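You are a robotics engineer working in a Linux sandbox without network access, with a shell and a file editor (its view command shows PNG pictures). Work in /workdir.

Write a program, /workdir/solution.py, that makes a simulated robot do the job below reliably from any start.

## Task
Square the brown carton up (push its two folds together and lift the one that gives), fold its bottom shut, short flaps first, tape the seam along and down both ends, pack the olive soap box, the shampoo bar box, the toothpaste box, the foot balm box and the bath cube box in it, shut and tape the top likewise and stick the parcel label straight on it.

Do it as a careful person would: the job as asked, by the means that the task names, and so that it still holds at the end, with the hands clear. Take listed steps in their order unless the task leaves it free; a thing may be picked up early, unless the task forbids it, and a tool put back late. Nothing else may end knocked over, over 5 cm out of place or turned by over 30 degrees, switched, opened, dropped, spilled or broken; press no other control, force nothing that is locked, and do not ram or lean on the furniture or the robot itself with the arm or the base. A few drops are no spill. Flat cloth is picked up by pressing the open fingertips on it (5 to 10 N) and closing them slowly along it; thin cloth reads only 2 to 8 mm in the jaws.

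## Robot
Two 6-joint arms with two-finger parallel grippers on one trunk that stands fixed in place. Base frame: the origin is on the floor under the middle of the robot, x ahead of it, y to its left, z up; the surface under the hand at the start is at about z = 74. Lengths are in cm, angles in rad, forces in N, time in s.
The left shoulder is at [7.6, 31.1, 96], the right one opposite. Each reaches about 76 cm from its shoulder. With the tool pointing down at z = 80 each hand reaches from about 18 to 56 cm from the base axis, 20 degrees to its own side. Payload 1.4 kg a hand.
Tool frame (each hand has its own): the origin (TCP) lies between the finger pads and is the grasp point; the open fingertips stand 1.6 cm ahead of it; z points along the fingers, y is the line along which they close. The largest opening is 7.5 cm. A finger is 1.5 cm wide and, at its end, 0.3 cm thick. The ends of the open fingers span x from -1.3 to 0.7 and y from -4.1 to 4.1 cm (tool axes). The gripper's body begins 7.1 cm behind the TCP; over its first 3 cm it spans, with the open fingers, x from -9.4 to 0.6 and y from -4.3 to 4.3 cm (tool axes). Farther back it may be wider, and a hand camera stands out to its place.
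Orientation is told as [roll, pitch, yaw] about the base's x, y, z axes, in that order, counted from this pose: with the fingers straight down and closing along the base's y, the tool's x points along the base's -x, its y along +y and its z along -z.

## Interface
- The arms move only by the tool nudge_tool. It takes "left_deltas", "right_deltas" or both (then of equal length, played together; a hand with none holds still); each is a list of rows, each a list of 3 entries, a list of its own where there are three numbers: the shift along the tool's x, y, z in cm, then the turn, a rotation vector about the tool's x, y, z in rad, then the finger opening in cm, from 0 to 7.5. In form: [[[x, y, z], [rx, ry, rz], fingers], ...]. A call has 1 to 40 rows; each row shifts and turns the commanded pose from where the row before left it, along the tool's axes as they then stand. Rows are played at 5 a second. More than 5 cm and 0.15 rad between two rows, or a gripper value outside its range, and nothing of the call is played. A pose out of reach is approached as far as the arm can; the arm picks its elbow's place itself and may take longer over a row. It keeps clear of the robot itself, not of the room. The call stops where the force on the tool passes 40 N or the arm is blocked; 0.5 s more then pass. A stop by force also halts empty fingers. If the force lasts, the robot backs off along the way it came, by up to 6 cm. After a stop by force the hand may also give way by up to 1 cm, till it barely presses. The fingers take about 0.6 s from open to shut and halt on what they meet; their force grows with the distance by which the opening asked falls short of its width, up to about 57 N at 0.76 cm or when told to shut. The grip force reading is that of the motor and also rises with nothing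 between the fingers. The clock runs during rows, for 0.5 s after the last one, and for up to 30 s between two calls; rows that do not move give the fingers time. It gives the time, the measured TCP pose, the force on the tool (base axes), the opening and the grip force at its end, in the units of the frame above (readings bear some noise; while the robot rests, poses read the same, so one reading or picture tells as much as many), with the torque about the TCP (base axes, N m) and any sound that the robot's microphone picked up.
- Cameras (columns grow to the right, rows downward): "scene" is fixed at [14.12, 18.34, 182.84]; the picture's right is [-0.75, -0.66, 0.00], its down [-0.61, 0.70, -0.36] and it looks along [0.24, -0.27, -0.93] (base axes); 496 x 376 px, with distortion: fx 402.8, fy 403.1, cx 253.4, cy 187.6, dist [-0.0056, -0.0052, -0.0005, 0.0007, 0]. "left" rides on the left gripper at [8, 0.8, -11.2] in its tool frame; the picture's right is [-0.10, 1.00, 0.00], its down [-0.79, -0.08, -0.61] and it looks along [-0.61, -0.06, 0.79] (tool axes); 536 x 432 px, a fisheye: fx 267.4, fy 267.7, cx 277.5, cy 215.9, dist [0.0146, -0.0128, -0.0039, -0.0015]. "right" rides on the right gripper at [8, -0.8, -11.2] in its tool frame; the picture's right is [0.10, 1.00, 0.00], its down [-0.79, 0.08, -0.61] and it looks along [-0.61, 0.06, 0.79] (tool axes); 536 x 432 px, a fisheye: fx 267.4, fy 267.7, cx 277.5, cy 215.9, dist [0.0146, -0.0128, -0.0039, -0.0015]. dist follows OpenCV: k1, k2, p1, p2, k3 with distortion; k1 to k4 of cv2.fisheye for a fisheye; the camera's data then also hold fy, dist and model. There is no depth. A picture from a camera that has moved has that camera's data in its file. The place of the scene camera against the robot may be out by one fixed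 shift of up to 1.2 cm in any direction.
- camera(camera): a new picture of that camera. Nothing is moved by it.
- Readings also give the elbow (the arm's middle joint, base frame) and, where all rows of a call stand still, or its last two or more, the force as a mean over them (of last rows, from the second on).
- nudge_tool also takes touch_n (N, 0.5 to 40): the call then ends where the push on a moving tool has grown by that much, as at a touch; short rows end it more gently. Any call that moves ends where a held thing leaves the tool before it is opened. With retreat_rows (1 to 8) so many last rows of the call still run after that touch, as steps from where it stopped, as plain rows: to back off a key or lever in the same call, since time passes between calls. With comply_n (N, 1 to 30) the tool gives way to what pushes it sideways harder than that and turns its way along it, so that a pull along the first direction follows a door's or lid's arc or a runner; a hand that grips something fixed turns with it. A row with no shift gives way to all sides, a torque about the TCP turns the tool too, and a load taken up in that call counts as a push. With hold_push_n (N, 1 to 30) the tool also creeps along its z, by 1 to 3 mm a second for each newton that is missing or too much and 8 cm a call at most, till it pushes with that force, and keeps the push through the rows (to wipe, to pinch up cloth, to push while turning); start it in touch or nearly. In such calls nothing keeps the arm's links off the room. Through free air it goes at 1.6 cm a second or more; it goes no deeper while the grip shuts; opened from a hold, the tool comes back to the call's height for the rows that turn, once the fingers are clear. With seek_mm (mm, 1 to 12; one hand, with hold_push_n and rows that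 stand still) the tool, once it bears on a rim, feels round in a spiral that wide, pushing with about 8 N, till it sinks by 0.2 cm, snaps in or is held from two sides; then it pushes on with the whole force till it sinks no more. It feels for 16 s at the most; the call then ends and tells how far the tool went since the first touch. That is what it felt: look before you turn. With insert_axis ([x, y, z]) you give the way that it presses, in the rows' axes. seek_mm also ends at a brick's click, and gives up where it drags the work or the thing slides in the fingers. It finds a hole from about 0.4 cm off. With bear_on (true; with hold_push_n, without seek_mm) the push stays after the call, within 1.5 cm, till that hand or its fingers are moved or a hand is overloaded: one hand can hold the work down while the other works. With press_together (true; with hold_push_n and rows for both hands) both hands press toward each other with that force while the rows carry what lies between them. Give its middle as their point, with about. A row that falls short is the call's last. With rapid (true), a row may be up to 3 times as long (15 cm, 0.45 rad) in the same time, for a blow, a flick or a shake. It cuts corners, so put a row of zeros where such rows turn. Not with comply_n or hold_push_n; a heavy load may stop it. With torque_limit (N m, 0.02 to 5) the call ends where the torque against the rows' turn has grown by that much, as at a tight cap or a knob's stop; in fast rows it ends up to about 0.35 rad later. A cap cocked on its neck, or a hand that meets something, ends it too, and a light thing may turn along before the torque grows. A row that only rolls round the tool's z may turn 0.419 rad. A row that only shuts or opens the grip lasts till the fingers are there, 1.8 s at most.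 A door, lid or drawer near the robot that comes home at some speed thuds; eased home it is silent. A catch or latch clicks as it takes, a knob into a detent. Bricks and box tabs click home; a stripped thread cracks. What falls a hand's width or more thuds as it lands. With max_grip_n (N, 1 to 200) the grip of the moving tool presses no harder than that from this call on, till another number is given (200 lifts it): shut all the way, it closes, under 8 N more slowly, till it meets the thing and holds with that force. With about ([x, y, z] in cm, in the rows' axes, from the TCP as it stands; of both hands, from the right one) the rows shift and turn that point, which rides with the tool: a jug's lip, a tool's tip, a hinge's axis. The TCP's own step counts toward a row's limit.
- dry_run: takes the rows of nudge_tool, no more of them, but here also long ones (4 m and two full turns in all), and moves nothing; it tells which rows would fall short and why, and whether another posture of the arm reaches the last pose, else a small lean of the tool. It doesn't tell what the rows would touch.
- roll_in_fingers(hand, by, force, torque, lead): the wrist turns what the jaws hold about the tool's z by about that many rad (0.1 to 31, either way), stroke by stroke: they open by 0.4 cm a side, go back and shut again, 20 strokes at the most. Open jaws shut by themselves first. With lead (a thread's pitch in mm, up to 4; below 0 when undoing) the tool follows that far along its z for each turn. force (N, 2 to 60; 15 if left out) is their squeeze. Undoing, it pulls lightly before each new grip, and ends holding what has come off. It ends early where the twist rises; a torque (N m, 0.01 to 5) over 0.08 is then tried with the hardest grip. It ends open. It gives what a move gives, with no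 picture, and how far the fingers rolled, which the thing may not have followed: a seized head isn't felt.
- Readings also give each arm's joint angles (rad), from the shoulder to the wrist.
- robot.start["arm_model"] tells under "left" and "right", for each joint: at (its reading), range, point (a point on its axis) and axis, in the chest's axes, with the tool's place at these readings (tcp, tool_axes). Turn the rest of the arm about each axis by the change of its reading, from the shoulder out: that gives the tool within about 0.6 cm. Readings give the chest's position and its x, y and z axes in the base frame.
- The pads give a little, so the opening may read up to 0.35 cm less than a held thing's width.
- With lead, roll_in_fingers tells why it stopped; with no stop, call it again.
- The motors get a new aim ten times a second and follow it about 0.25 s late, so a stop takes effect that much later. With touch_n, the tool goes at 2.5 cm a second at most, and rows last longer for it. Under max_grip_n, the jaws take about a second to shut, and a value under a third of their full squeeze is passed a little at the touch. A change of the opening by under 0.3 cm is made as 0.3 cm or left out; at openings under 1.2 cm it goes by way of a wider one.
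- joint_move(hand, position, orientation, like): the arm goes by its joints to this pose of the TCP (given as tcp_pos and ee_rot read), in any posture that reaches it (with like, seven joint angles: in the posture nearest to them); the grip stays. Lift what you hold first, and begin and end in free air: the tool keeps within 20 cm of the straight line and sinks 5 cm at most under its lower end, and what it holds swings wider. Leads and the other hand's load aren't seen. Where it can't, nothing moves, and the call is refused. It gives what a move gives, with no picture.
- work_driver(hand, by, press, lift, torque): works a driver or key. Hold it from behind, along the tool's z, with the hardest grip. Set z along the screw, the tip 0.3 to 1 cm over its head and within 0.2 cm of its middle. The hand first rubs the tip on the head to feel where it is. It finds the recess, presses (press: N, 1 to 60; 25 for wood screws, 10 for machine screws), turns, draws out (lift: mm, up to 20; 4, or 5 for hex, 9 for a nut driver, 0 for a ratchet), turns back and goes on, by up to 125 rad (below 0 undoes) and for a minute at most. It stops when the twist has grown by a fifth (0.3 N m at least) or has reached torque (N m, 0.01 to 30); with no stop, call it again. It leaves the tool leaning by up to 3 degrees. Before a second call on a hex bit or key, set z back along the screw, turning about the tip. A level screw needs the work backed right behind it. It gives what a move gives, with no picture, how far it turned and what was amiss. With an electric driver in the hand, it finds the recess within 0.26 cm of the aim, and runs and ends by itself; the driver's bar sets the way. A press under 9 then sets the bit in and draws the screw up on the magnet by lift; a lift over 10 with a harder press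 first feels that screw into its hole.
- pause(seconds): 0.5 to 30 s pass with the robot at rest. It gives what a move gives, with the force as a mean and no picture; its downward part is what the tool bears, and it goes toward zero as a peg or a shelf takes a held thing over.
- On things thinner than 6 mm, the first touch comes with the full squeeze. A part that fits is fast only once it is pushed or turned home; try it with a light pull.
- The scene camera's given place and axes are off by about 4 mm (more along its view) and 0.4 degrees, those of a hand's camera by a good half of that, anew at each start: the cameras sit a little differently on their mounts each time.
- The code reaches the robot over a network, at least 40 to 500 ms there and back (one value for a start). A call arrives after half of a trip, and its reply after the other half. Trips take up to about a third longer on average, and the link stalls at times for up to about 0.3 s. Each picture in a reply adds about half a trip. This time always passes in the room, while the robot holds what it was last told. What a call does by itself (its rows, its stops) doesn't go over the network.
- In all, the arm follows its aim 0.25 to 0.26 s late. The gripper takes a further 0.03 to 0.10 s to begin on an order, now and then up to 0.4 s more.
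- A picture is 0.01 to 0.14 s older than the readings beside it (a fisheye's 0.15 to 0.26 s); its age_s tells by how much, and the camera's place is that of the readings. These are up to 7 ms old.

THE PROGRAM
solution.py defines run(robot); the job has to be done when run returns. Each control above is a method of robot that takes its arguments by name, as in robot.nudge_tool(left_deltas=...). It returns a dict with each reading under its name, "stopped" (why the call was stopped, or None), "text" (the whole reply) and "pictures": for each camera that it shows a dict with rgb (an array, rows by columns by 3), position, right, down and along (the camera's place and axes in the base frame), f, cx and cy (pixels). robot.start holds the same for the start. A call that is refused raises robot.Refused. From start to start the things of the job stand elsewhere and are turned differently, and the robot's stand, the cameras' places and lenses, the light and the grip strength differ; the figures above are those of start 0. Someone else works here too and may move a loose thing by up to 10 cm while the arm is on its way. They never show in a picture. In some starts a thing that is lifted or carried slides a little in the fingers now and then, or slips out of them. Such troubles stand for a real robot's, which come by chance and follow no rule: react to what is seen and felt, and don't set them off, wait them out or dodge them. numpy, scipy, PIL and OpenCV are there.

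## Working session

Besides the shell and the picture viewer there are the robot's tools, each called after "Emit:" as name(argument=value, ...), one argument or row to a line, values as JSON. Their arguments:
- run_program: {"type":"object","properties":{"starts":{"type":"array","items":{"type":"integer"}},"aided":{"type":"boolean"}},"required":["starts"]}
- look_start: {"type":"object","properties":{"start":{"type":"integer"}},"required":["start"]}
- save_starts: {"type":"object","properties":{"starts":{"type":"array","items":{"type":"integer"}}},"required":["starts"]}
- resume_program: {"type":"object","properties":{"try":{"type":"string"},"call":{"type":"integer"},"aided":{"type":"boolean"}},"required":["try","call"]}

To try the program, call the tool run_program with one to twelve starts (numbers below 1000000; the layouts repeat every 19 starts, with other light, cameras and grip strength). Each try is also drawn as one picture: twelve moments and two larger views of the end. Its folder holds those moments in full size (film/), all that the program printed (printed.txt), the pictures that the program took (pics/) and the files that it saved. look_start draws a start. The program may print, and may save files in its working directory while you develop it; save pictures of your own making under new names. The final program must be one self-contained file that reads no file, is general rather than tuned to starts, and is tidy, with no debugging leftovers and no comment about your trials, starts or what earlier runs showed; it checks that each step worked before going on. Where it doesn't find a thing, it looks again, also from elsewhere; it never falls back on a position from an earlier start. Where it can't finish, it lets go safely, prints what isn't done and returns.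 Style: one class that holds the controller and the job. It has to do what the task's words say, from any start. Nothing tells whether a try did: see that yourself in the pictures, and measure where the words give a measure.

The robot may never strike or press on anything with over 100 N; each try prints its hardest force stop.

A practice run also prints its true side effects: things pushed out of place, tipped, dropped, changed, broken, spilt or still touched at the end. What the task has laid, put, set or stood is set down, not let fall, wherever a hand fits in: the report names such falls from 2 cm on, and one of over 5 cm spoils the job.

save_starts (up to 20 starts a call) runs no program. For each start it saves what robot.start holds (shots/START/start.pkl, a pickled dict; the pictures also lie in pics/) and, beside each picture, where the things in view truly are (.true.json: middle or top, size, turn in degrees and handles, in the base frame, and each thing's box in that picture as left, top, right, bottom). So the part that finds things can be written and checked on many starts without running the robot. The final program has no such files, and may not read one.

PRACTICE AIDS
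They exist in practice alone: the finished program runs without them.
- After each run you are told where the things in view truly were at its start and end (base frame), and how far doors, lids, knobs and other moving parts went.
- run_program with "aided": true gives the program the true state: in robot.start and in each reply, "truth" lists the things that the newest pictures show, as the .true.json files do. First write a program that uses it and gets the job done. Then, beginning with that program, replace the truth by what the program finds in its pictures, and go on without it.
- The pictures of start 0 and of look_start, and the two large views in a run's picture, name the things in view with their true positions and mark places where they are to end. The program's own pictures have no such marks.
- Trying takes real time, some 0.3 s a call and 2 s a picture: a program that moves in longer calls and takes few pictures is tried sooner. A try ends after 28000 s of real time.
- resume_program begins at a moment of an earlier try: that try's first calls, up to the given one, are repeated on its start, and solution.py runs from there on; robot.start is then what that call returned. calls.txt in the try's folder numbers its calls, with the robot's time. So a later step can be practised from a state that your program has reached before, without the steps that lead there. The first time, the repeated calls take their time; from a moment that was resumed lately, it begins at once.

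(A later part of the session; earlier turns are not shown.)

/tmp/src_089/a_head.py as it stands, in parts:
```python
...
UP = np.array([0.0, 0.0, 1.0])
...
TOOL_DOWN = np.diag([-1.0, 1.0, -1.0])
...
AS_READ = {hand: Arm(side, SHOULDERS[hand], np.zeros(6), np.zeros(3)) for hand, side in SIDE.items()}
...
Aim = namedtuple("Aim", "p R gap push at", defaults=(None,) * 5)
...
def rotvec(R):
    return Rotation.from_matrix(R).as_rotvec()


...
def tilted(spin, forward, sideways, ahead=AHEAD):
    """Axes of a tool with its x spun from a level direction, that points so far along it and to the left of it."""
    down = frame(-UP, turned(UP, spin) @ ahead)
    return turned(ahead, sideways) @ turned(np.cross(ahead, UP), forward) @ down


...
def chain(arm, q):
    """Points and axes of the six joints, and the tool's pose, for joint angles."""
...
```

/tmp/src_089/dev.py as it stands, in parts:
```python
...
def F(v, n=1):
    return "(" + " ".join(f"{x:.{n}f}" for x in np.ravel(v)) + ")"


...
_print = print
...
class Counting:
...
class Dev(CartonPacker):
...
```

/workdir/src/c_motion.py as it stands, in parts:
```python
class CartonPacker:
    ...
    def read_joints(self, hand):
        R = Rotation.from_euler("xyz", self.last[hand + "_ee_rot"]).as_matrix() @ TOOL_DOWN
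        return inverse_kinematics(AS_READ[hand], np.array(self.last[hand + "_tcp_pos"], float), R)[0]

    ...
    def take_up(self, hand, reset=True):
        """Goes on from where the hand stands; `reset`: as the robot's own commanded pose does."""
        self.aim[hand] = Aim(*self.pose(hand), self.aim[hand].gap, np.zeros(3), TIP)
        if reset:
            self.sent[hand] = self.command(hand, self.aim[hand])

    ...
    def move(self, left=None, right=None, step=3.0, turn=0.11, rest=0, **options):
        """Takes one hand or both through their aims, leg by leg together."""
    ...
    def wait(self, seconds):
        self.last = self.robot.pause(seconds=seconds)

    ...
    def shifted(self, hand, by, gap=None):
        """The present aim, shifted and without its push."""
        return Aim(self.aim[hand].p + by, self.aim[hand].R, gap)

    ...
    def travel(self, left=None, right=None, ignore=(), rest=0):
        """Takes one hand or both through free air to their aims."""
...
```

```bash
cd /workdir && sed -n 440,716p runs/089_start302/log.txt | grep -av "^   find\|^      top\|still" | cut -c1-170 | head -150
```

```text
      flap 482 (38.8 5.9 7.4 2.5) rtf=113 ftf=37 ltf=98 [45.5, 0.4, 79.2]
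   !! arms apart (cmd, aim) (0.8 2.2)
      flap 483 (52.8 6.0 6.6 2.7) rtf=113 ftf=51 ltf=98 [45.5, 0.4, 79.2]
   !! arms apart (cmd, aim) (0.7 2.6)
      flap 484 (67.6 6.1 5.6 2.0) rtf=113 ftf=66 ltf=98 [45.5, 0.4, 79.2]
   !! arms apart (cmd, aim) (1.3 2.9)
      flap 485 (81.3 5.7 4.8 1.7) rtf=113 ftf=80 ltf=98 [45.5, 0.4, 79.2]
   ## STOP[486] stopped in row 7 (left hand): the arm was blocked; the commanded pose is now the measured one in fold_down<shut_long_flaps<fold_shut
  T487 pushed wall=89 bbf=90 fbf=90 ftf=91 ltf=98 rbf=90 rtf=109 ([45.5, 0.4, 79.2], -34.0, 90) 
       l: e=(0.4 0.5 -0.7) f=(-1.0 -0.7 -6.6) g=0.0 
   choose fold a long flap [(-0.04, 'right', (-5, (100, 80, 0)))]
      slip ['(0.04)']
      flap 490 (-3.4 6.4 0.6 -1.1) ftf=90 rtf=90 ltf=98 [45.5, 0.4, 79.2]
      flap 491 (4.2 6.1 3.2 -1.4) ftf=90 btf=6 rtf=90 ltf=98 [45.5, 0.4, 79.2]
      flap 492 (12.5 6.0 5.0 -2.6) ftf=90 btf=14 rtf=90 ltf=98 [45.5, 0.4, 79.2]
      flap 493 (21.6 5.1 6.0 -1.3) ftf=90 btf=24 rtf=90 ltf=98 [45.5, 0.4, 79.2]
      flap 494 (34.5 5.0 5.1 0.3) ftf=90 btf=36 rtf=90 ltf=98 [45.5, 0.4, 79.2]
      flap 495 (47.2 5.0 5.4 1.6) ftf=90 btf=49 rtf=90 ltf=98 [45.5, 0.4, 79.2]
      flap 496 (61.9 5.0 4.5 2.5) ftf=90 btf=64 rtf=90 ltf=98 [45.5, 0.4, 79.2]
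      flap 497 (75.3 5.0 4.8 2.9) ftf=90 btf=78 rtf=90 ltf=98 [45.5, 0.4, 79.2]
  T498 pushed wall=89 bbf=90 btf=90 fbf=90 ftf=90 ltf=98 rbf=90 rtf=90 ([45.5, 0.4, 79.2], -34.0, 90) 
       r: e=(-1.2 -0.4 -0.3) f=(1.0 0.7 -17.1) g=0.0 
!! RESYNC left (-0.2 -1.7 5.4)
   SEE[503] (40.3 -6.7 79.3) yaw -34 sh 90 fl (90 56 95 52) agree 0.95 sup 1.00 (1.20 0.92 1.10 1.14 1.13 1.18 1.15) | err (-0.6 -0.3) yaw 0.0 sh 0.3  [45.5, 0.4, 79.2] |
== fold2 call 503 t=1298
   cpu 119
  T510 gun wall=89 bbf=90 btf=51 rbf=90 rtf=88 ([45.5, 0.4, 79.2], -34.0, 90) 
       r: e=(-0.3 -0.0 -0.8) f=(-0.6 -0.0 0.8) g=2.17 
   choose hold the flaps down [(-0.0, 'left', (30,))]
  T515 hold wall=89 bbf=90 btf=90 ftf=90 ltf=98 rtf=90 ([45.5, 0.4, 79.2], -34.0, 90) 
       l: e=(-1.3 0.6 -0.2) f=(1.9 -1.1 -18.8) g=5.55 
  R516 (-8.0 4.0 -5.0) -> (-8.1 -0.2 3.2) f (-0.2 -0.9 1.9) [45.5, 0.4, 79.2] -34.0 
      roller (37 35 31 0 34 38 38 38 38 37 36 36 33 0 0 0 0) () seam (-0.20 -0.31 -0.19)
  R519 (-8.0 1.2 -5.0 0.0 3.0 -5.5) -> (-8.0 -5.2 1.4) f (-0.2 -0.3 -3.1) [45.5, 0.4, 79.2] -34.0  heard: rip
  R520 (-16.5 -5.6 -5.0) -> (-16.3 -0.3 -6.1) f (-0.1 -0.4 0.8) [45.5, 0.4, 79.2] -34.0  heard: snap
  R521 (-13.0 -5.6 -5.0 4.5) -> (-13.0 -0.3 -6.3) f (4.4 -0.8 1.6) [45.5, 0.4, 79.2] -34.0 
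  R522 (-13.0 -1.9 -5.0 7.0 -1.0) -> (-12.7 -0.3 -2.8) f (6.6 -0.7 2.8) [45.5, 0.4, 79.2] -34.0 
  R523 (-13.0 0.2 -5.0 6.5 -1.0) -> (-12.7 -0.2 -0.7) f (6.1 -1.1 3.0) [45.5, 0.4, 79.2] -34.0 
  R524 (-13.0 -0.6 -5.0 0.8) -> (-13.2 -0.2 -1.2) f (0.8 -0.4 1.0) [45.5, 0.4, 79.2] -34.0 
  R525 (-10.7 2.1 -5.0 0.0 -0.5) -> (-10.6 0.2 1.7) f (-0.4 -1.2 1.7) [45.5, 0.4, 79.2] -34.0 
  R526 (-10.6 1.4 -5.0 0.8 9.0) -> (-10.5 0.5 1.2) f (0.4 -1.9 -8.0) [45.5, 0.4, 79.2] -34.0 
  R527 (-9.5 1.4 -5.0 1.2 11.0) -> (-9.7 0.3 1.2) f (0.9 -1.4 -10.1) [45.5, 0.4, 79.2] -34.0 
  R528 (-8.0 1.4 -5.0 1.2 11.0) -> (-8.4 0.3 1.2) f (0.9 -1.8 -9.7) [45.5, 0.4, 79.2] -34.0 
  R529 (-6.5 1.4 -5.0 1.2 11.0) -> (-7.0 0.2 1.2) f (0.9 -2.2 -9.4) [45.5, 0.4, 79.2] -34.0 
  R530 (-9.5 1.4 -5.0 1.2 11.0) -> (-7.4 -0.3 1.2) f (0.1 -1.8 -9.8) [45.5, 0.4, 79.2] -34.0 
  R531 (-8.0 1.4 -5.0 1.2 11.0) -> (-7.1 -0.1 1.2) f (0.5 -1.7 -10.1) [45.5, 0.4, 79.2] -34.0 
  R532 (-6.5 1.4 -5.0 1.2 11.0) -> (-6.4 0.0 1.2) f (0.8 -1.6 -10.0) [45.5, 0.4, 79.2] -34.0 
  R533 (-5.0 1.4 -5.0 1.2 11.0) -> (-5.3 0.1 1.2) f (0.9 -1.5 -9.7) [45.5, 0.4, 79.2] -34.0 
  R534 (-3.5 1.4 -5.0 1.2 11.0) -> (-3.7 0.1 1.2) f (0.9 -1.7 -9.7) [45.5, 0.4, 79.2] -34.0 
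  R535 (-8.0 1.4 -5.0 1.2 11.0) -> (-4.4 -0.4 1.2) f (-0.7 -2.9 -9.3) [45.5, 0.4, 79.2] -34.0 
  R536 (-6.5 1.4 -5.0 1.2 11.0) -> (-4.2 -0.3 1.2) f (-0.1 -1.6 -10.5) [45.5, 0.4, 79.2] -34.0 
  R537 (-5.0 1.4 -5.0 1.2 11.0) -> (-3.6 -0.0 1.2) f (0.3 -1.3 -10.6) [45.5, 0.4, 79.2] -34.0 
  R538 (-3.5 1.4 -5.0 1.2 11.0) -> (-2.9 0.3 1.2) f (0.5 -1.6 -10.0) [45.5, 0.4, 79.2] -34.0 
  T541 steady wall=89 bbf=90 btf=53 ftf=90 ltf=98 rtf=90 ([45.5, 0.4, 79.2], -34.0, 90) 
       l: e=(-1.0 0.5 -0.4) f=(0.7 -1.6 -15.5) g=0.0 
  R542 (-2.0 1.4 -1.0 1.2 11.0) -> (-1.6 0.2 1.3) f (0.6 -1.6 -9.9) [45.5, 0.4, 79.2] -34.0 
  R543 (-0.4 1.4 4.0 1.2 11.0) -> (-0.2 0.2 1.3) f (0.7 -1.9 -9.5) [45.5, 0.4, 79.2] -34.0 
  R544 (1.2 1.4 10.0 1.2 11.0) -> (0.7 -0.2 1.4) f (1.4 -0.7 -10.2) [45.5, 0.4, 79.2] -34.0 
  R545 (-2.0 1.4 -1.0 1.2 11.0) -> (-0.2 -0.1 1.2) f (0.1 -2.1 -9.8) [45.5, 0.4, 79.2] -34.0 
  R546 (-0.4 1.4 4.0 1.2 11.0) -> (0.3 -0.1 1.3) f (0.5 -0.5 -11.0) [45.5, 0.4, 79.2] -34.0 
  R547 (1.2 1.4 10.0 1.2 11.0) -> (0.7 -0.2 1.4) f (1.2 0.4 -11.3) [45.5, 0.4, 79.2] -34.0 
  R548 (2.8 1.4 17.0 1.2 10.5) -> (1.2 -0.2 1.5) f (2.1 0.0 -10.3) [45.5, 0.4, 79.2] -34.0 
  R549 (4.4 1.4 25.0 1.2 10.0) -> (1.8 -0.4 1.6) f (3.4 -0.9 -8.5) [45.5, 0.4, 79.2] -34.0 
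  R550 (-0.4 1.4 4.0 1.2 11.0) -> (0.3 0.1 1.3) f (0.8 0.7 -12.0) [45.5, 0.4, 79.2] -34.0 
  R551 (1.2 1.4 10.0 1.2 11.0) -> (0.7 0.1 1.4) f (1.1 1.0 -12.1) [45.5, 0.4, 79.2] -34.0 
  R552 (2.8 1.4 17.0 1.2 10.5) -> (1.1 0.0 1.5) f (2.2 0.1 -10.3) [45.5, 0.4, 79.2] -34.0 
  R553 (4.4 1.4 25.0 1.2 10.0) -> (1.9 -0.4 1.5) f (3.3 -0.5 -9.1) [45.5, 0.4, 79.2] -34.0 
  R554 (6.0 1.4 33.0 1.2 9.5) -> (6.6 1.0 1.5) f (0.2 0.7 -10.3) [45.5, 0.4, 79.2] -34.0 
  R555 (7.6 1.4 42.0 1.2 9.0) -> (8.7 1.0 1.5) f (0.0 0.2 -9.2) [45.5, 0.4, 79.2] -34.0 
  R556 (9.1 1.4 50.0 1.2 7.5) -> (10.4 0.5 1.5) f (-0.6 0.8 -8.2) [45.5, 0.4, 79.2] -34.0 
  R557 (10.7 1.5 50.0 1.0 7.0) -> (11.7 -0.0 1.5) f (0.2 -0.1 -7.0) [45.5, 0.4, 79.2] -34.0 
  R558 (11.5 1.5 50.0 1.0 7.0) -> (14.3 -2.0 -2.7) f (-0.5 0.9 -0.3) [45.5, 0.4, 79.2] -34.0 
  R559 (14.3 -1.1 50.0) -> (14.5 -0.1 -1.8) f (0.7 -0.7 2.2) [45.5, 0.4, 79.2] -34.0 
  R560 (12.8 -1.1 50.0 -3.0 0.8) -> (12.7 -0.6 -1.5) f (-3.3 1.4 0.2) [45.5, 0.4, 79.2] -34.0 
  R561 (12.7 -0.9 50.0 -5.0 0.9) -> (12.5 -0.6 -1.5) f (-5.9 2.2 -0.5) [45.5, 0.4, 79.2] -34.0 
  R562 (12.7 -3.0 50.0 -5.0 0.9) -> (12.6 0.2 -3.3) f (-5.7 1.6 -0.4) [45.5, 0.4, 79.2] -34.0 
   !! near right -0.6 robot in roll<tape<tape_shut
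  R563 (12.7 -6.1 50.0 -5.0 0.9) -> (12.7 0.2 -6.4) f (-5.5 1.2 -0.2) [45.5, 0.4, 79.2] -34.0 
   !! near right -0.4 robot in roll<tape<tape_shut
  R564 (14.2 -5.5 40.0) -> (14.3 0.4 -5.9) f (0.2 -0.3 1.0) [45.5, 0.4, 79.2] -34.0 
  R565 (15.7 -4.6 30.0) -> (15.7 0.3 -5.1) f (0.3 -0.7 1.6) [45.5, 0.4, 79.2] -34.0 
  R566 (17.7 -4.0 30.0) -> (18.1 0.7 -4.2) f (-0.2 -0.5 1.0) [45.5, 0.4, 79.2] -34.0 
  R567 (19.7 -3.4 30.0) -> (19.9 0.4 -3.6) f (-0.8 1.0 -0.2) [45.5, 0.4, 79.2] -34.0 
  R568 (21.7 -2.8 30.0) -> (21.9 0.6 -2.9) f (-0.4 0.1 0.5) [45.5, 0.4, 79.2] -34.0 
  R569 (23.7 -2.2 30.0) -> (24.1 0.5 -2.3) f (-0.9 1.1 -0.1) [45.5, 0.4, 79.2] -34.0 
   ** MOVED[572] brown carton [45.4, 0.4, 79.2] -34.0 -> [46.7, -6.8, 79.2] -55.0 hand 47
   ** MOVED[572] bath cube box [38.6, -8.6, 76.2] 145.0 -> [37.1, -12.6, 76.2] 124.0 hand 41
   laid[577] gun (43 -49 23) err (-2.2 -0.1 1.3)
   SEE[579] (39.4 -11.7 79.3) yaw -55 sh 90 fl (89 55 94 42) agree 0.95 sup 1.00 (1.13 1.02 1.09 1.13 1.13 1.17 1.11) | err (-0.6 -0.2) yaw -0.2 sh 0.3  [46.7, -6.8, 79.2
      tape (0.40 0.41 0.41 0.39 0.97 0.85 0.35 0.39 0.44 0.41 0.39) (-0.00 0.01 0.02 -0.01 0.57 0.46 -0.05 -0.01 0.03 0.00 -0.03)
!! TROUBLE tape2 579 the tape does not lie along the seam and down both ends | None | tape_shut < attempt
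Trouble: the tape does not lie along the seam and down both ends.
   SEE[580] (39.4 -11.7 79.3) yaw -55 sh 90 fl (88 55 94 42) agree 0.95 sup 1.00 (1.20 1.04 1.09 1.13 1.14 1.18 1.12) | err (-0.6 -0.2) yaw -0.2 sh 0.3  [46.7, -6.8, 79.2
   choose fold a long flap [(-2.16, 'left', (-5, (220, 40, 60)))]
      slip ['(1.76)']
      flap 582 (2.6 6.2 -0.9 0.3) ftf=53 rtf=87 btf=42 ltf=98 [46.7, -6.8, 79.2]
      flap 583 (25.1 6.6 -1.1 0.2) ftf=53 rtf=87 btf=42 ltf=98 [46.7, -6.8, 79.2]
      flap 584 (48.1 6.7 -1.0 -0.3) ftf=53 rtf=87 btf=42 ltf=98 [46.7, -6.8, 79.2]
      flap 585 (60.7 6.1 0.7 -0.4) ftf=62 rtf=88 btf=42 ltf=98 [46.7, -6.8, 79.2]
      flap 586 (63.6 6.1 2.5 -0.6) ftf=64 rtf=88 btf=42 ltf=98 [46.7, -6.8, 79.2]
      flap 587 (70.3 6.1 3.1 -0.8) ftf=71 rtf=88 btf=42 ltf=98 [46.7, -6.8, 79.2]
      flap 588 (77.2 5.5 3.6 -0.7) ftf=79 rtf=89 btf=42 ltf=98 [46.7, -6.8, 79.2]
   ## STOP[589] stopped in row 6 (left hand): the arm was blocked (hand on something outside); the commanded pose is now the measured one in fold_down<shut_long_flaps<fol
  T590 pushed wall=89 bbf=90 btf=42 ftf=90 ltf=98 rtf=90 ([46.7, -6.8, 79.2], -55.0, 90) 
       l: e=(-0.5 0.7 -0.3) f=(0.4 -2.0 -8.9) g=0.0 
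   choose fold a long flap [(-0.38, 'right', (-5, (120, 60, 45)))]
      slip ['(0.05)']
      flap 592 (-2.2 6.7 -2.2 -0.6) ftf=90 rtf=90 btf=42 ltf=98 [46.7, -6.8, 79.2]
      flap 593 (8.1 6.5 -0.6 -0.8) ftf=90 rtf=90 btf=42 ltf=98 [46.7, -6.8, 79.2]
      flap 594 (17.9 6.3 0.7 -0.7) ftf=90 rtf=90 btf=42 ltf=98 [46.7, -6.8, 79.2]
      flap 595 (28.3 6.3 -0.1 -0.9) ftf=90 rtf=90 btf=42 ltf=98 [46.7, -6.8, 79.2]
      flap 596 (39.8 5.9 0.2 -0.2) ftf=90 btf=42 rtf=90 ltf=98 [46.7, -6.8, 79.2]
      flap 597 (50.0 6.1 0.8 -0.3) ftf=90 btf=52 rtf=90 ltf=98 [46.7, -6.8, 79.2]
      flap 598 (58.3 6.1 2.2 -0.0) ftf=90 btf=60 rtf=90 ltf=98 [46.7, -6.8, 79.2]
      flap 599 (66.9 6.1 2.7 -0.7) ftf=90 btf=68 rtf=90 ltf=98 [46.7, -6.8, 79.2]
      flap 600 (74.8 6.1 3.2 -1.1) ftf=90 btf=75 rtf=90 ltf=98 [46.7, -6.8, 79.2]
  T601 pushed wall=89 bbf=90 btf=90 ftf=90 ltf=98 rtf=90 ([46.7, -6.8, 79.2], -55.0, 90) 
       r: e=(0.3 -0.3 -0.4) f=(-0.9 -0.7 -14.5) g=0.0 
!! RESYNC left (-0.8 -1.2 6.1)
   SEE[606] (39.4 -11.7 79.3) yaw -55 sh 90 fl (89 55 94 53) agree 0.95 sup 1.00 (1.20 0.87 1.09 1.13 1.14 1.18 1.12) | err (-0.6 -0.2) yaw -0.1 sh 0.3  [46.7, -6.8, 79.2
   choose move the tape gun [(-0.0, 'right', (array([ 46.51080803, -49.25342529,  30.16178797]), (20, -1, 0)))]
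  T613 gun wall=89 bbf=90 btf=53 rtf=88 ([46.7, -6.8, 79.2], -55.0, 90) 
       r: e=(-0.0 -0.3 0.1) f=(0.3 0.3 -0.3) g=2.17 
   laid[620] gun (47 -49 30) err (0.2 -0.2 1.2)
  T625 gun wall=89 btf=53 rbf=90 rtf=88 ([46.7, -6.8, 79.2], -55.0, 90) 
       r: e=(-0.0 0.0 0.1) f=(0.4 0.1 -0.1) g=2.17 
   choose hold the flaps down [(-0.0, 'left', (30,))]
  T630 hold wall=89 btf=90 ftf=90 ltf=98 rbf=90 ([46.7, -6.7, 79.2], -55.0, 90) 
       l: e=(-0.3 0.9 -0.2) f=(1.2 -1.7 -17.9) g=5.55 
  R631 (-8.0 4.0 -5.0) -> (-8.3 0.2 4.1) f (0.0 -0.1 -0.1) [46.7, -6.7, 79.2] -55.0 
      roller (0 13 48 51 52 51 43 29 28 45 49 48 37 0 0 0 0) (-0.4 -0.5 -0.5 -0.5 -0.8 -0.1 -0.3 -0.3) seam (-0.10 0.15 -0.29)
  R634 (-8.0 1.2 -5.0 0.0 3.0 -5.5) -> (-8.3 -5.0 1.4) f (0.2 0.8 -4.0) [46.7, -6.7, 79.2] -55.0 
  R635 (-16.5 -5.6 -5.0) -> (-16.8 0.8 -5.2) f (0.1 0.2 -0.9) [46.7, -6.7, 79.2] -55.0 
  R636 (-13.0 -5.6 -5.0 4.5) -> (-13.1 0.7 -5.6) f (4.2 -0.9 0.6) [46.7, -6.7, 79.2] -55.0  heard: rip
  R637 (-13.1 -1.9 -5.0 7.0 -1.0) -> (-13.0 0.7 -1.8) f (6.6 -0.7 1.3) [46.7, -6.7, 79.2] -55.0  heard: snap, rip
  R638 (-13.1 -0.7 -5.0 6.5 -1.0) -> (-13.0 0.7 -0.7) f (6.1 -1.1 1.6) [46.7, -6.7, 79.2] -55.0  heard: rip
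  R639 (-13.1 -0.6 -5.0 0.8) -> (-13.5 0.7 -0.6) f (0.9 -0.7 0.5) [46.7, -6.7, 79.2] -55.0 
  R640 (-10.9 2.1 -5.0 0.0 -0.5) -> (-11.2 1.1 2.6) f (-0.1 -0.5 0.0) [46.7, -6.7, 79.2] -55.0 
  R641 (-11.2 1.4 -5.0 0.8 9.0) -> (-10.6 -0.0 1.2) f (0.8 1.0 -9.6) [46.7, -6.7, 79.2] -55.0  heard: rip
  R642 (-9.6 1.4 -5.0 1.2 11.0) -> (-9.4 0.2 1.2) f (1.1 0.1 -10.9) [46.7, -6.7, 79.2] -55.0  heard: rip
  R643 (-8.1 1.4 -5.0 1.2 11.0) -> (-7.9 0.5 1.2) f (1.0 -0.3 -10.5) [46.7, -6.7, 79.2] -55.0  heard: rip
  R644 (-6.6 1.4 -5.0 1.2 11.0) -> (-6.4 0.5 1.2) f (1.0 -0.4 -10.4) [46.7, -6.7, 79.2] -55.0 
  R645 (-5.1 1.4 -5.0 1.2 11.0) -> (-5.2 0.5 1.2) f (1.1 -0.5 -10.3) [46.7, -6.7, 79.2] -55.0  heard: rip
  R646 (-3.6 1.4 -5.0 1.2 11.0) -> (-3.7 0.6 1.2) f (1.0 -0.8 -9.9) [46.7, -6.7, 79.2] -55.0  heard: rip
  T649 steady wall=89 btf=90 ftf=90 ltf=98 rbf=90 ([46.7, -6.7, 79.2], -55.0, 90) 
       l: e=(0.0 0.8 0.2) f=(0.5 -4.0 -18.0) g=0.0 
  R650 (-2.1 1.4 -1.0 1.2 11.0) -> (-1.9 0.4 1.2) f (0.8 -0.7 -10.2) [46.7, -6.7, 79.2] -55.0  heard: rip
  R651 (-0.5 1.4 4.0 1.2 11.0) -> (-0.0 0.4 1.3) f (0.8 -0.3 -10.7) [46.7, -6.7, 79.2] -55.0  heard: rip
  R652 (1.1 1.4 10.0 1.2 11.0) -> (1.8 0.5 1.4) f (0.7 0.3 -11.3) [46.7, -6.7, 79.2] -55.0  heard: rip
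  R653 (2.6 1.4 17.0 1.2 10.5) -> (3.3 0.5 1.4) f (0.5 0.6 -11.1) [46.7, -6.7, 79.2] -55.0 
```

```bash
cd /workdir && sed -n 88,149p src/f_flaps.py; sed -n 484,503p runs/089_start302/calls.txt | cut -c1-250; ls runs/089_start302 | head -30
```

```text
        steadiness = np.linalg.eigvalsh(np.linalg.pinv(give) + 1.25 * np.array([[0, 1], [1, 0]]))[0]
        return max(1.8 - steadiness, 0) + 5 * abs(give[0, 1])

    def fold_down(self, hands, alongs):
        """Pushes these hands' long flaps down and holds them, in steps from wherever the fingertips have got to.
        Gives the hands' ways back."""
        sides = self.ends(self.carton, 1)
        steps = [(0, 0, 3.0), (0, 0, 0), *((bent, 8.5, 0) for bent in (18, 36, 54, 72)), (90, 16, 0)]

        def aims(hand, option, *part):
            return [self.at_flap(sides[hand], option[1], *step[:3], option[0], *step[3:]) for step in part]

        def plan(hand, *option):
            return aims(hand, option, *steps)

        self.blocks["long flaps"] = self.folding({sides[hand]: [step[0] for step in steps] for hand in hands})
        postures = choices(graded(range(0, 360, 20)), graded(range(40, 81, 10)), graded(range(-60, 61, 15), 0, 150))
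        options = {hand: sorted((cost + self.slipperiness(hand, sides[hand], *option), option)
                                for cost, option in choices(alongs, postures)) for hand in hands}
        rules = dict(ignore=("carton", "walls", "short flaps", *BOXES), enough=2.0)
        try:
            if len(hands) == 2:
                chosen = self.choose_pair(plan, options, "fold the long flaps", need=1.0, count=30, **rules)
            else:
                chosen = dict([self.choose(hands, plan, options[hands[0]], "fold a long flap", **rules)])
        finally:
            self.note(self.carton)
        print("      slip", [F(self.slipperiness(h, sides[h], *o), 2) for h, o in chosen.items()])  #dbg
        (self.approach if len(hands) == 2 else self.travel)(**{hand: plan(hand, *chosen[hand])[0] for hand in hands})
        self.move(**{hand: aims(hand, chosen[hand], steps[1]) for hand in hands}, step=1.5)
        for _ in range(16):
            state = {hand: self.on_flap(hand, sides[hand]) for hand in hands}
            print("      flap", self.robot.n, *[F(s) for s in state.values()], self.truth(quiet=True) and self.flap_angles())  #dbg
            least = min(bent for bent, *_ in state.values())
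            if least > 74 or not all(3.0 < far < 8.8 for _, far, *_ in state.values()):
                break
            self.move(**{hand: aims(hand, chosen[hand], (least + 12, np.clip(push, 1, 11), 0, np.clip(outward, -2, 2)))
                         for hand, (_, _, push, outward) in state.items()}, step=1.5)
        ways = {hand: aims(hand, chosen[hand], (max(least - 8, 0), 2, 0), (max(least - 30, 0), 0, 0), (max(least - 40, 0), 0, 2))
                for hand in hands}
        for push in (16, 8) if least > 74 else ():
            if self.move(**{hand: aims(hand, chosen[hand], (90, 0.6 * push, 0), (90, push, 0)) for hand in hands}, step=1.5):
                break
        self.dbg("pushed", *hands)  #dbg
        state = {sides[hand]: self.on_flap(hand, sides[hand]) for hand in hands}
        down = [k for k, (bent, far, *_) in state.items() if 76 < bent < 108 and 3.0 < far < 8.8]
        flaps = [90 if down and not k % 2 else bent for k, bent in enumerate(self.carton.flaps)]
        for k in state:
            flaps[k] = 90 if k in down else max(flaps[k], 0.75 * (least - 25))
        self.note(self.carton._replace(flaps=tuple(flaps)))
        if len(down) < len(hands):
            self.move(**ways, step=1.5)
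            raise Trouble("a long flap does not go down")
        return ways

    def let_flaps_up(self):
        """Takes the long flaps that were held down to have sprung back."""
        self.note(self.carton._replace(flaps=tuple(min(bent, 50) if k % 2 else bent
                                                   for k, bent in enumerate(self.carton.flaps))))

    def shut_long_flaps(self):
        """Pushes the long flaps in. One that is part way in goes first and holds the carton for the other; so does
484 1259.3 s nudge_tool
485 1260.7 s nudge_tool
486 1263.4 s nudge_tool
487 1265.5 s nudge_tool
488 1267.2 s nudge_tool
489 1273.3 s nudge_tool
490 1274.7 s nudge_tool
491 1275.6 s nudge_tool
492 1276.5 s nudge_tool
493 1277.7 s nudge_tool
494 1278.8 s nudge_tool
495 1280.0 s nudge_tool
496 1281.2 s nudge_tool
497 1282.4 s nudge_tool
498 1284.5 s nudge_tool
499 1287.2 s pause
500 1289.9 s nudge_tool
501 1296.6 s nudge_tool
502 1298.5 s pause
503 1298.8 s camera
calls.txt
cartons.pkl
film
film.png
log.txt
looks.pkl
pics
printed.txt
solution.py
state_fold1.pkl
state_fold2.pkl
state_gun.pkl
state_label.pkl
state_open.pkl
state_p1.pkl
state_p2.pkl
state_p3.pkl
state_p4.pkl
state_p5.pkl
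state_room.pkl
state_survey.pkl
state_tape1.pkl
state_tape2.pkl
state_turn.pkl
```

```bash
cd /workdir && grep -a -c "STOP\[" runs/089_start*/log.txt; grep -a "STOP\[\|RESYNC" runs/089_start*/log.txt runs/087_start*/log.txt | grep -av "_start311\|089_start323" | sed 's/the commanded pose is now the measured one//' | cut -c6-190; sed -n 1,110p src/dev.py
```

```text
runs/089_start302/log.txt:2
runs/089_start307/log.txt:0
runs/089_start309/log.txt:0
runs/089_start311/log.txt:0
runs/089_start317/log.txt:2
runs/089_start318/log.txt:0
runs/089_start321/log.txt:0
runs/089_start322/log.txt:0
runs/089_start323/log.txt:0
runs/089_start324/log.txt:0
runs/089_start325/log.txt:1
runs/089_start326/log.txt:0
089_start302/log.txt:   ## STOP[486] stopped in row 7 (left hand): the arm was blocked;  in fold_down<shut_long_flaps<fold_shut
089_start302/log.txt:!! RESYNC left (-0.2 -1.7 5.4)
089_start302/log.txt:   ## STOP[589] stopped in row 6 (left hand): the arm was blocked (hand on something outside);  in fold_down<shut_long_flaps<fold_shut
089_start302/log.txt:!! RESYNC left (-0.8 -1.2 6.1)
089_start317/log.txt:   ## STOP[77] stopped in row 19 (left hand): the arm was blocked;  in travel<put_aside<fetch
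089_start317/log.txt:   ## STOP[142] stopped in row 22 (left hand): the arm was blocked;  in travel<park<see_carton
089_start325/log.txt:   ## STOP[405] stopped in row 7 (left hand): the arm was blocked (hand on something outside);  in fold_down<shut_long_flaps<fold_shut
089_start325/log.txt:!! RESYNC left (-0.4 -1.4 4.3)
087_start302/log.txt:   ## STOP[292] stopped in row 8 (left hand): the arm was blocked;  in fold_down<shut_long_flaps<fold_shut
087_start302/log.txt:!! RESYNC left (-0.6 -0.8 3.4)
087_start302/log.txt:   ## STOP[538] stopped in row 6 (left hand): the arm was blocked;  in fold_down<shut_long_flaps<fold_shut
087_start302/log.txt:!! RESYNC left (0.0 -1.3 5.1)
087_start308/log.txt:   ## STOP[389] stopped in row 7 (left hand): the arm was blocked (hand on something outside);  in fold_down<shut_long_flaps<fold_shut
087_start308/log.txt:!! RESYNC left (-0.7 -1.1 3.7)

# ---------------------------------------------------------------- development only
import base64, pickle, traceback, zlib


def F(v, n=1):
    return "(" + " ".join(f"{x:.{n}f}" for x in np.ravel(v)) + ")"


plain = lambda o: (type(o).__name__, [plain(x) for x in o]) if hasattr(o, "_fields") else ("dict", {k: plain(v) for k, v in o.items()}) if isinstance(o, dict) else (type(o).__name__, [plain(x) for x in o]) if isinstance(o, (list, tuple)) else ("raw", o)
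_print = print
def print(*a):
    with open("log.txt", "a") as f:
        _print(*a, file=f)


class Counting:
    def __init__(self, robot, n):
        self.robot, self.n, self.start, self.Refused = robot, n, robot.start, robot.Refused
        self.truth = robot.start.get("truth")

    def __getattr__(self, name):
        def call(**k):
            r = getattr(self.robot, name)(**k)
            self.n += 1
            new = r.get("truth")
            old = {t["name"]: t for t in self.truth or [] if "centre" in t}
            for t in new or []:
                if t["name"] in old and "carton " not in t["name"] and np.linalg.norm(np.subtract(t["centre"], old[t["name"]]["centre"])) > 1.5:
                    near = min(np.linalg.norm(np.subtract(r[h + "_tcp_pos"], t["centre"])) for h in SIDE) if "left_tcp_pos" in r else 99
                    grip = min(r.get(h + "_finger_gap", 7.5) if np.linalg.norm(np.subtract(r.get(h + "_tcp_pos", 0), t["centre"])) < 9 else 7.5 for h in SIDE)
                    if "carton" not in t["name"] and grip > 5.9 or near > 25:
                        print(f"   ** MOVED[{self.n}] {t['name']} {old[t['name']]['centre']} {old[t['name']]['yaw']} -> {t['centre']} {t['yaw']} hand {near:.0f}")
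            self.truth = new
            return r
        return call


class Dev(CartonPacker):
    T = None
    fake = None

    def play(self, rows, options):
        qs = {h: inverse_kinematics(AS_READ[h], *(np.array([pose[k] for _, pose in rows[h]]) for k in (0, 1)))[0] if h in rows
              else inverse_kinematics(AS_READ[h], *self.sent[h])[0] for h in SIDE}
        qa = {h: self.solved(h, [a for a, _ in rows[h]])[0] if h in rows else self.joints(h) for h in SIDE}
        apart = [self.arms_apart("left", q["left"], q["right"]).min() + 1.5 for q in (qs, qa)]
        if min(apart) < 1.5:
            print("   !! arms apart (cmd, aim)", F(apart))
        for h in rows:
            cen, rad = arm_balls(self.arms[h], qa[h], self.tool_balls(h, rows[h][0][0].gap))
            near = [(round(min((block_distance(b, cen) - rad).min() for b in bl), 1), nm) for nm, bl in self.blocks.items() if bl and nm in ("leaflet", "feeder", "robot") or bl and nm == "gun" and not any("gun" in f.name for f in traceback.extract_stack()) or bl and nm in BOXES and nm not in self.packed and h == "right"]
            if min(near)[0] < 0.5 and "pinch" not in str(options):
                self.warn(f"{h} {min(near)[0]} {min(near)[1]} in " + "<".join(f.name for f in traceback.extract_stack()[-3:-6:-1]))
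        stopped = super().play(rows, options)
        if stopped:
            print(f"   ## STOP[{self.robot.n}]", self.last["stopped"], "in", "<".join(f.name for f in traceback.extract_stack()[-3:-6:-1]))
        return stopped

    def warn(self, text):
        print("   !! near", text)

    def say(self, hand, label="", at=TIP):
        p, R = self.pose(hand)
        a = self.aim[hand]
        print(f"[{self.robot.n}] {label} {hand[0]} at={F(p + R @ at)} e={F(p + R @ at - a.p - a.R @ at)} f={F(self.felt(hand, at))} g={self.opening(hand)} {self.last['stopped'] or ''}")

    def truth(self, label="", cam=None, quiet=False):
        if cam:
            self.robot.camera(camera=cam)
        if self.robot.truth is None:
            return {}
        T = {t["name"].replace("brown carton ", ""): t for t in self.robot.truth}
        self.T = dict(self.T or {}, **T)
        W = {"".join(w[0] for w in k.split()): t["now"] for k, t in T.items() if "now" in t}
        wall = W.get("lw", W.get("rw", 180 - W.get("bw", 180)))
        s = f"wall={wall:.0f} " + " ".join(f"{k}={a:.0f}" for k, a in sorted(W.items()) if k[-1] == "f" and abs(a) > 0.6)
        c, i = T.get("brown carton"), T.get("inside")
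        if not quiet:
            print(f"  T{self.robot.n}", label, s, (c["centre"], c["yaw"], c["tilt"]) if c else "", ("in", i["top"], i["yaw"]) if i and not c else "")
        return T

    def dbg(self, label, *hands):
        self.truth(label)
        if hands:
            print("      ", *[f"{h[0]}: e={F(self.point(h, self.aim[h].at) - self.aim[h].p - self.aim[h].R @ self.aim[h].at)} f={F(self.felt(h, self.aim[h].at))} g={self.opening(h)}" for h in hands], self.last["stopped"] or "")

    def dbg_tips(self, what, fold, u):
        self.truth(what)
        print("      ", *[f"{h[0]}: {F([(self.point(h) - fold[h]) @ u, self.point(h)[2] - TABLE], 2)} f={F([self.felt(h) @ u, self.felt(h)[2]])}" for h in SIDE])

    def dbg_roller(self, step):
        top, d, n = self.seam()
        at = self.aim["right"].at; p = self.point("right", at) - top; f = self.felt("right", at)
        c = (self.truth(quiet=True).get("brown carton") or {})
        print(f"  R{self.robot.n}", F(step), "->", F([p @ d, p @ n, p[2]]), "f", F([f @ d, f @ n, f[2]]), c.get("centre", ""), c.get("yaw", ""), self.last["stopped"] or "", *re.findall("heard.*", self.last["text"]))

    def dbg_pictures(self):
        self.robot.camera(camera="left")
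        T = self.truth("", "scene", True)
        g = T.get("blue tape gun") or {}
        if "handles" in g:
            top, d, n = self.seam()
            v = unit(np.array(g["centre"]) - g["handles"][0]); R = frame(-n - (-n @ v) * v, v) @ turned(UP, -9.9)
            p = np.array(g["centre"]) + R @ GUN_ROLLER - top
            print("       TRUE roller", F([p @ d, p @ n, p[2]]), g["tilt"], g["yaw"])

    def true_carton(self, E):
        T = self.truth("see", None, True)
        if not T:
```

```bash
cd /workdir && cat w/e50.py | head -30; sed -n 150,243p src/dev.py | cut -c1-200; cat build.py
```

```text
def run(robot):
    _print(robot.start["text"])
    c = Dev(Counting(robot, 0))
    for k in range(3):
        c.wait(0.5); _print(c.last["left_tcp_pos"], c.last["left_ee_rot"], c.last["left_joint angles"])
    robot.camera(camera="scene")
    c.take_up("left"); c.aim["left"] = c.aim["left"]._replace(gap=0.0)
    def err(tag):
        p, R = chain(AS_READ["left"], c.read_joints("left"))[2:]; sp, sR = c.sent["left"]
        _print(tag, F(p - sp, 2), F(np.degrees(rotvec(R @ sR.T)), 1), c.last["stopped"])
    def tour(tag):
        for p, R in (((38, 30, 100), tilted(180, 20, 0)), ((45, 5, 102), tilted(120, 20, 0)), ((25, 65, 100), tilted(230, 0, 0))):
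            c.travel(left=Aim(np.array(p, float), R), rest=2); err(tag)
    c.move(left=c.shifted("left", 10 * UP)); err("up")
    tour("stop")
    for k in range(2):
        p, R = chain(AS_READ["left"], c.read_joints("left"))[2:]
        p = p + [0, 0, 1.0 * k]; R = turned(AHEAD, 2 * k) @ R
        t0 = c.last["time_s"]
        c.last = robot.joint_move(hand="left", position=p.tolist(), orientation=Rotation.from_matrix(R @ TOOL_DOWN.T).as_euler("xyz").tolist(), like=c.last["left_joint angles"])
        if not k: _print(c.last["text"][:300], c.last["time_s"] - t0)
        c.take_up("left"); c.sent["left"] = p, R; err("jm")
        tour("after jm")
        return "err " + F([*e[:2], wrapped(e[2], 90 if name in ("shampoo bar box", "foot balm box") else 180 if name in (*BOXES, "label") else 360)])

    def dbg_found(self, name, view, score, support, pose):
        print(f"   find[{self.robot.n}{'h' if view.lens[3] else 's'}] {name[:7]} {self.__dict__.pop('score', 0):.2f}/{support:.2f}/{score} {F(pose, 0)} {self.off(name, pose)}")

    def dbg_thing(self, name, pose):
        print(f"   laid[{self.robot.n}] {name[:7]} {F(pose, 0)} {self.off(name, pose)}")

    def flap_angles(self):
        T = self.truth(quiet=True)
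        c = T.get("brown carton", {})
        return " ".join(f"{''.join(w[0] for w in k.split())}={t['now']:.0f}" for k, t in T.items() if k.endswith("flap") and abs(t["now"]) > 0.6 and ("top" in k) == bool(self.carton.shut)) + f" {c.get

    def dbg_carton(self, view, E, t, support, agree, scores):
        true = None
        try:
            true = self.true_carton(t)
            err = f"err {F((t.centre - true.centre)[:2])} yaw {wrapped(bearing(t.R[:, 0]) - bearing(true.R[:, 0]), 180):.1f} sh {t.shear - true.shear:.1f} {self.flap_angles()}"
        except Exception as e:
            err = repr(e)
        print(f"   SEE[{self.robot.n}] {F(t.centre)} yaw {bearing(t.R[:, 0]):.0f} sh {t.shear:.0f} fl {F(t.flaps, 0)} agree {agree:.2f} sup {support:.2f} {F(scores, 2)} | {err} | exp {F((E.centre - t.
        with open("cartons.pkl", "ab") as f:
            pickle.dump(plain((self.robot.n, view._replace(tint=None, light=None), E, t, true, self.blocks)), f)

    def dbg_label(self, what):
        top, d, n = self.seam()
        self.robot.camera(camera="scene" if what in ("over", "pressed", "left") else "right")
        t = [t for t in self.robot.truth or [] if t["name"] == "parcel label"]
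        print("     L", self.robot.n, what, [(F([(x["centre"] - top) @ v for v in (d, n, UP)]), round(wrapped(x["yaw"] + 90 - bearing(d), 180)), x["tilt"], x["foot_top_z"]) for x in t], self.opening("

    def dbg_trouble(self, e):
        print("!! TROUBLE", self.stage, self.robot.n, e, "|", self.last["stopped"], "|", " < ".join(f.name for f in traceback.extract_tb(e.__traceback__)[::-1][:4]))
        _print("trouble", self.stage, self.robot.n, e)

    def dbg_packed(self):
        self.truth("packed", "left"); self.true_boxes()

    def nearest(self, hand, aim, names=("walls", "short flaps", "long flaps")):
        tool = self.tool_balls(hand, aim.gap)
        cen, rad = arm_balls(self.arms[hand], self.solved(hand, [aim])[0][0], tool)
        d, nm, k, i = min(((block_distance(b, cen) - rad).min(), nm, k, (block_distance(b, cen) - rad).argmin()) for nm in names for k, b in enumerate(self.blocks[nm]))
        return f"{d:.1f} {nm[0]}{k} {F(tool[i - 13][:3], 0) if i >= 13 else i}"

    def true_boxes(self):
        top, d, n = self.seam()
        for t in self.robot.truth or []:
            p = np.array(t.get("centre", [999, 0, 0])) - top
            if t["name"] in BOXES and np.linalg.norm(p[:2]) < 14:
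                print("       ", t["name"][:8], F([p @ d, p @ n, t["centre"][2] - TABLE]), "yaw", round(wrapped(t["yaw"] - bearing(d), 180)), "tilt", t["tilt"], t["foot_top_z"])

    def mark(self, name):
        state = {k: v for k, v in self.__dict__.items() if k not in ("robot", "last")}
        with open(f"state_{name}.pkl", "wb") as f:
            pickle.dump((self.robot.n, name, plain(state), {k: v for k, v in self.last.items() if k not in ("pictures", "truth")}), f)
        print(f"== {name} call {self.robot.n} t={self.last['time_s']:.0f}")


def revive(x):
    kind, v = x
    if kind == "raw":
        return v
    if kind == "dict":
        return {k: revive(w) for k, w in v.items()}
    items = [revive(w) for w in v]
    return items if kind == "list" else tuple(items) if kind == "tuple" else globals()[kind](*items)


def make(robot, cls):
    if STATE:
        n, name, state, last = pickle.loads(zlib.decompress(base64.b64decode(STATE)))
        c = cls.__new__(cls)
        c.robot, c.last = Counting(robot, n), last
        c.__dict__.update(sizes=dict(BOXES), parked=dict.fromkeys(SIDE, PARKED), creased=False, roller_offset=0.0, roller_trim=0.0)
        c.__dict__.update(revive(state))
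        return c, name
    return cls(Counting(robot, 0)), None


NAMES = "survey room open fold1 tape1 turn p1 p2 p3 p4 p5 fold2 tape2 gun label".split()


def stages(robot, last="label"):
    c, stage = make(robot, Dev)
    import time
    for name, (_, step) in list(zip(NAMES, c.steps()))[NAMES.index(stage) + 1 if stage else 0:NAMES.index(last) + 1]:
        c.stage = name
        try:
            if not c.attempt(step):
                _print("gave up", name); return c
        except Exception:
            print(traceback.format_exc()); _print("crash", name, c.robot.n); return c
        c.mark(name); print("   cpu", round(time.process_time()))
    _print("done")
    return c
"""usage: build.py extra.py [state.pkl]   (dev build)  |  build.py final"""
import sys, glob, base64, zlib, pickle
parts = sorted(glob.glob('/workdir/src/[a-y]_*.py'))
s = "".join(open(p).read() for p in parts)
if sys.argv[1] == 'final':
    s += open('/workdir/src/z_run.py').read()
    s = ''.join(l for l in s.splitlines(True) if '#dbg' not in l)
else:
    st = ''
    if len(sys.argv) > 2:
        raw = open(sys.argv[2], 'rb').read()
        st = base64.b64encode(zlib.compress(raw)).decode()
        print('resume at call', pickle.loads(raw)[:2])
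    s += open('/workdir/src/dev.py').read() + f"\nSTATE = '{st}'\n" + open(sys.argv[1]).read()
compile(s, 'solution.py', 'exec')
open('/workdir/solution.py', 'w').write(s)
```

```bash
cd /workdir && cat > w/e51.py <<'E'

def run(robot):
    _print(robot.start["text"][:700])
    c = Dev(Counting(robot, 0))
    for k in range(3):
        c.wait(0.5); _print(c.last["left_tcp_pos"], c.last["left_ee_rot"], c.last["left_ft_force"])
    c.take_up("left"); c.aim["left"] = c.aim["left"]._replace(gap=0.0)
    def err(tag):
        p, R = chain(AS_READ["left"], c.read_joints("left"))[2:]; sp, sR = c.sent["left"]
        _print(tag, F(p), F(p - sp, 2), F(np.degrees(rotvec(R @ sR.T)), 1), c.last["stopped"])
    c.move(left=c.shifted("left", 0.01 * UP), rest=3); err("still")
    for k in range(3):
        c.move(left=c.shifted("left", 3 * UP), rest=3); err("up")
E
python3 build.py w/e51.py; sed -n 400,408p runs/089_start325/calls.txt
```

```text
400 985.8 s nudge_tool
401 986.7 s nudge_tool
402 987.5 s nudge_tool
403 988.6 s nudge_tool
404 989.9 s nudge_tool
405 992.4 s nudge_tool
406 994.3 s nudge_tool
407 996.0 s nudge_tool
408 1001.8 s nudge_tool
```

Emit:
resume_program(
  try="089_start325",
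  call=405,
  aided=true,
)

```text
start 325: the program ran to its end; ended at 1002 s after 7 calls; force stops 0; side effects: kit carton right top is still touched; picture: runs/091_start325/film.png
truly, at the start (base frame, cm): brown carton middle [44.0, 3.0, 74.2], turned -90.0 degrees; olive soap box middle [35.2, 26.6, 75.5], turned -101.0 degrees; brown carton inside top [39.5, 3.0, 82.3], turned -90.0 degrees; shampoo bar box middle [44.3, 42.5, 75.5], turned -156.0 degrees; toothpaste box middle [50.1, 30.3, 75.5], turned -177.0 degrees; foot balm box middle [47.8, 18.9, 75.8], turned -34.0 degrees; bath cube box middle [61.0, 40.5, 75.6], turned 54.0 degrees; parcel label middle [66.0, -25.0, 81.5], turned -90.0 degrees; blue tape gun middle [46.9, -38.6, 76.9], turned 10.0 degrees; brown carton right bottom flap middle [35.3, -16.5, 74.5], turned to -0.0 degrees (shut 90.0, open 0.0); brown carton back bottom flap middle [34.9, -13.0, 75.1], turned to 0.0 degrees (shut 90.0, open 0.0); brown carton back wall middle [44.0, -13.0, 75.1], turned to 178.0 degrees (shut 90.0, open 0.0); brown carton back top flap middle [53.1, -13.0, 75.1], turned to 0.0 degrees (shut 90.0, open 0.0)
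truly, at the end (base frame, cm): brown carton middle [44.1, 1.0, 79.2], turned -33.0 degrees; olive soap box middle [41.4, -2.4, 76.1], turned -30.0 degrees; brown carton inside top [39.7, -5.8, 74.8], turned -33.0 degrees; shampoo bar box middle [47.8, -6.6, 76.2], turned 149.0 degrees; toothpaste box middle [44.6, -4.9, 79.2], turned 147.0 degrees; foot balm box middle [44.1, -12.6, 76.5], turned -34.0 degrees; bath cube box middle [37.9, -7.8, 76.2], turned -34.0 degrees; parcel label middle [66.0, -25.0, 81.5], turned -90.0 degrees; brown carton right top flap middle [46.4, -10.3, 82.6], turned to 108.5 degrees (shut 90.0, open 0.0); brown carton right wall middle [49.7, -12.3, 79.2], turned to 88.2 degrees (shut 90.0, open 0.0); brown carton front top flap middle [42.5, -1.5, 87.1], turned to 47.0 degrees (shut 90.0, open 0.0); brown carton back top flap middle [35.6, -13.0, 88.4], turned to -0.9 degrees (shut 90.0, open 0.0); brown carton right bottom flap middle [46.2, -10.2, 74.5], turned to 89.8 degrees (shut 90.0, open 0.0); brown carton back wall middle [35.6, -13.0, 79.2], turned to 91.8 degrees (shut 90.0, open 0.0); brown carton back bottom flap middle [37.8, -9.5, 74.2], turned to 90.0 degrees (shut 90.0, open 0.0); brown carton front bottom flap middle [41.9, -2.4, 74.2], turned to 90.0 degrees (shut 90.0, open 0.0)
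truly, parts that move: brown carton right bottom flap turns from 90 (shut) to 0 (open) degrees: -0 at the start, -0.2 to 162.3 on the way, 89.8 at the end; brown carton back bottom flap turns from 90 (shut) to 0 (open) degrees: 0 at the start, -6.1 to 90.6 on the way, 90 at the end; brown carton back wall turns from 90 (shut) to 0 (open) degrees: 178 at the start, 46.4 to 178 on the way, 91.8 at the end; brown carton back top flap turns from 90 (shut) to 0 (open) degrees: 0 at the start, -6.1 to 1.1 on the way, -0.9 at the end; brown carton left bottom flap turns from 90 (shut) to 0 (open) degrees: 0 at the start, 0 to 161.7 on the way, 89.8 at the end; brown carton front bottom flap turns from 90 (shut) to 0 (open) degrees: 0 at the start, -3.9 to 90.6 on the way, 90 at the end; brown carton left wall turns from 90 (shut) to 0 (open) degrees: 2 at the start, 2 to 133.6 on the way, 88.2 at the end; brown carton left top flap turns from 90 (shut) to 0 (open) degrees: 0 at the start, -0.6 to 162.1 on the way, 98.6 at the end
time_s: 992.4
left_tcp_pos: [46.56, -5.92, 87.01]
left_ee_rot: [-0.908, 0.092, 0.48]
left_ft_force: [0.5, -0.2, 1.3]
left_moment: [-0.08, -0.02, -0.02]
left_finger_gap: 0.0
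left_finger_force: 0.1
left_joint angles: [0.508, 0.693, 0.0, 1.724, -0.072, 1.068, 1.248]
left_elbow: [22.51, 20.82, 116.3]
right_tcp_pos: [44.57, -12.29, 84.23]
right_ee_rot: [-0.116, -0.307, -0.307]
right_ft_force: [-0.3, 0.7, 2.3]
right_moment: [0.01, -0.08, -0.02]
right_finger_gap: 0.0
right_finger_force: 0.0
right_joint angles: [0.475, 0.665, 0.0, 1.477, 0.862, 1.868, 0.778]
right_elbow: [22.21, -21.6, 116.79]
left joints allow a turn about the tool's z of: [3.316, -0.698]
chest position: [-0.01, -0.01, 96.0]
chest 
[46.54, -5.9, 86.92] [-0.904, 0.092, 0.482] [-0.7, 0.8, 2.1]
[46.54, -5.9, 86.92] [-0.904, 0.092, 0.482] [-0.7, 1.0, 3.0]
[46.53, -5.9, 86.92] [-0.904, 0.092, 0.482] [-0.5, 1.0, 2.0]
still (46.5 -5.9 86.9) (-0.00 0.00 -0.01) (0.1 0.1 0.0) None
up (46.6 -5.4 88.6) (0.02 0.49 -1.31) (2.8 1.6 1.5) None
up (46.2 -5.4 90.6) (-0.30 0.52 -2.31) (4.1 3.1 1.4) None
up (46.3 -5.6 93.6) (-0.20 0.31 -2.30) (4.1 3.1 1.2) None
```

```bash
cd /workdir && cat > w/e51.py <<'E'

def run(robot):
    c = Dev(Counting(robot, 0))
    c.wait(0.5)
    c.take_up("left"); c.aim["left"] = c.aim["left"]._replace(gap=0.0)
    def err(tag):
        p, R = chain(AS_READ["left"], c.read_joints("left"))[2:]; sp, sR = c.sent["left"]
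        _print(tag, F(p), F(p - sp, 2), F(np.degrees(rotvec(R @ sR.T)), 1), c.last["stopped"])
    c.move(left=c.shifted("left", 14 * UP), rest=3); err("up")
    def tour(tag):
        for p, R in (((38, 30, 100), tilted(180, 20, 0)), ((45, 15, 102), tilted(120, 20, 0)), ((30, 45, 100), tilted(210, 0, 0))):
            c.travel(left=Aim(np.array(p, float), R), rest=2); err(tag)
    tour("stop")
    for k in range(2):
        p, R = c.sent["left"]
        t0 = c.last["time_s"]
        c.last = robot.joint_move(hand="left", position=p.tolist(), orientation=Rotation.from_matrix(R @ TOOL_DOWN.T).as_euler("xyz").tolist(), like=c.last["left_joint angles"])
        if not k: _print(c.last["text"][:200], "...", c.last["text"][-300:], c.last["time_s"] - t0)
        err("jm")
        tour("after jm")
E
python3 build.py w/e51.py
```

```text
(no output)
```

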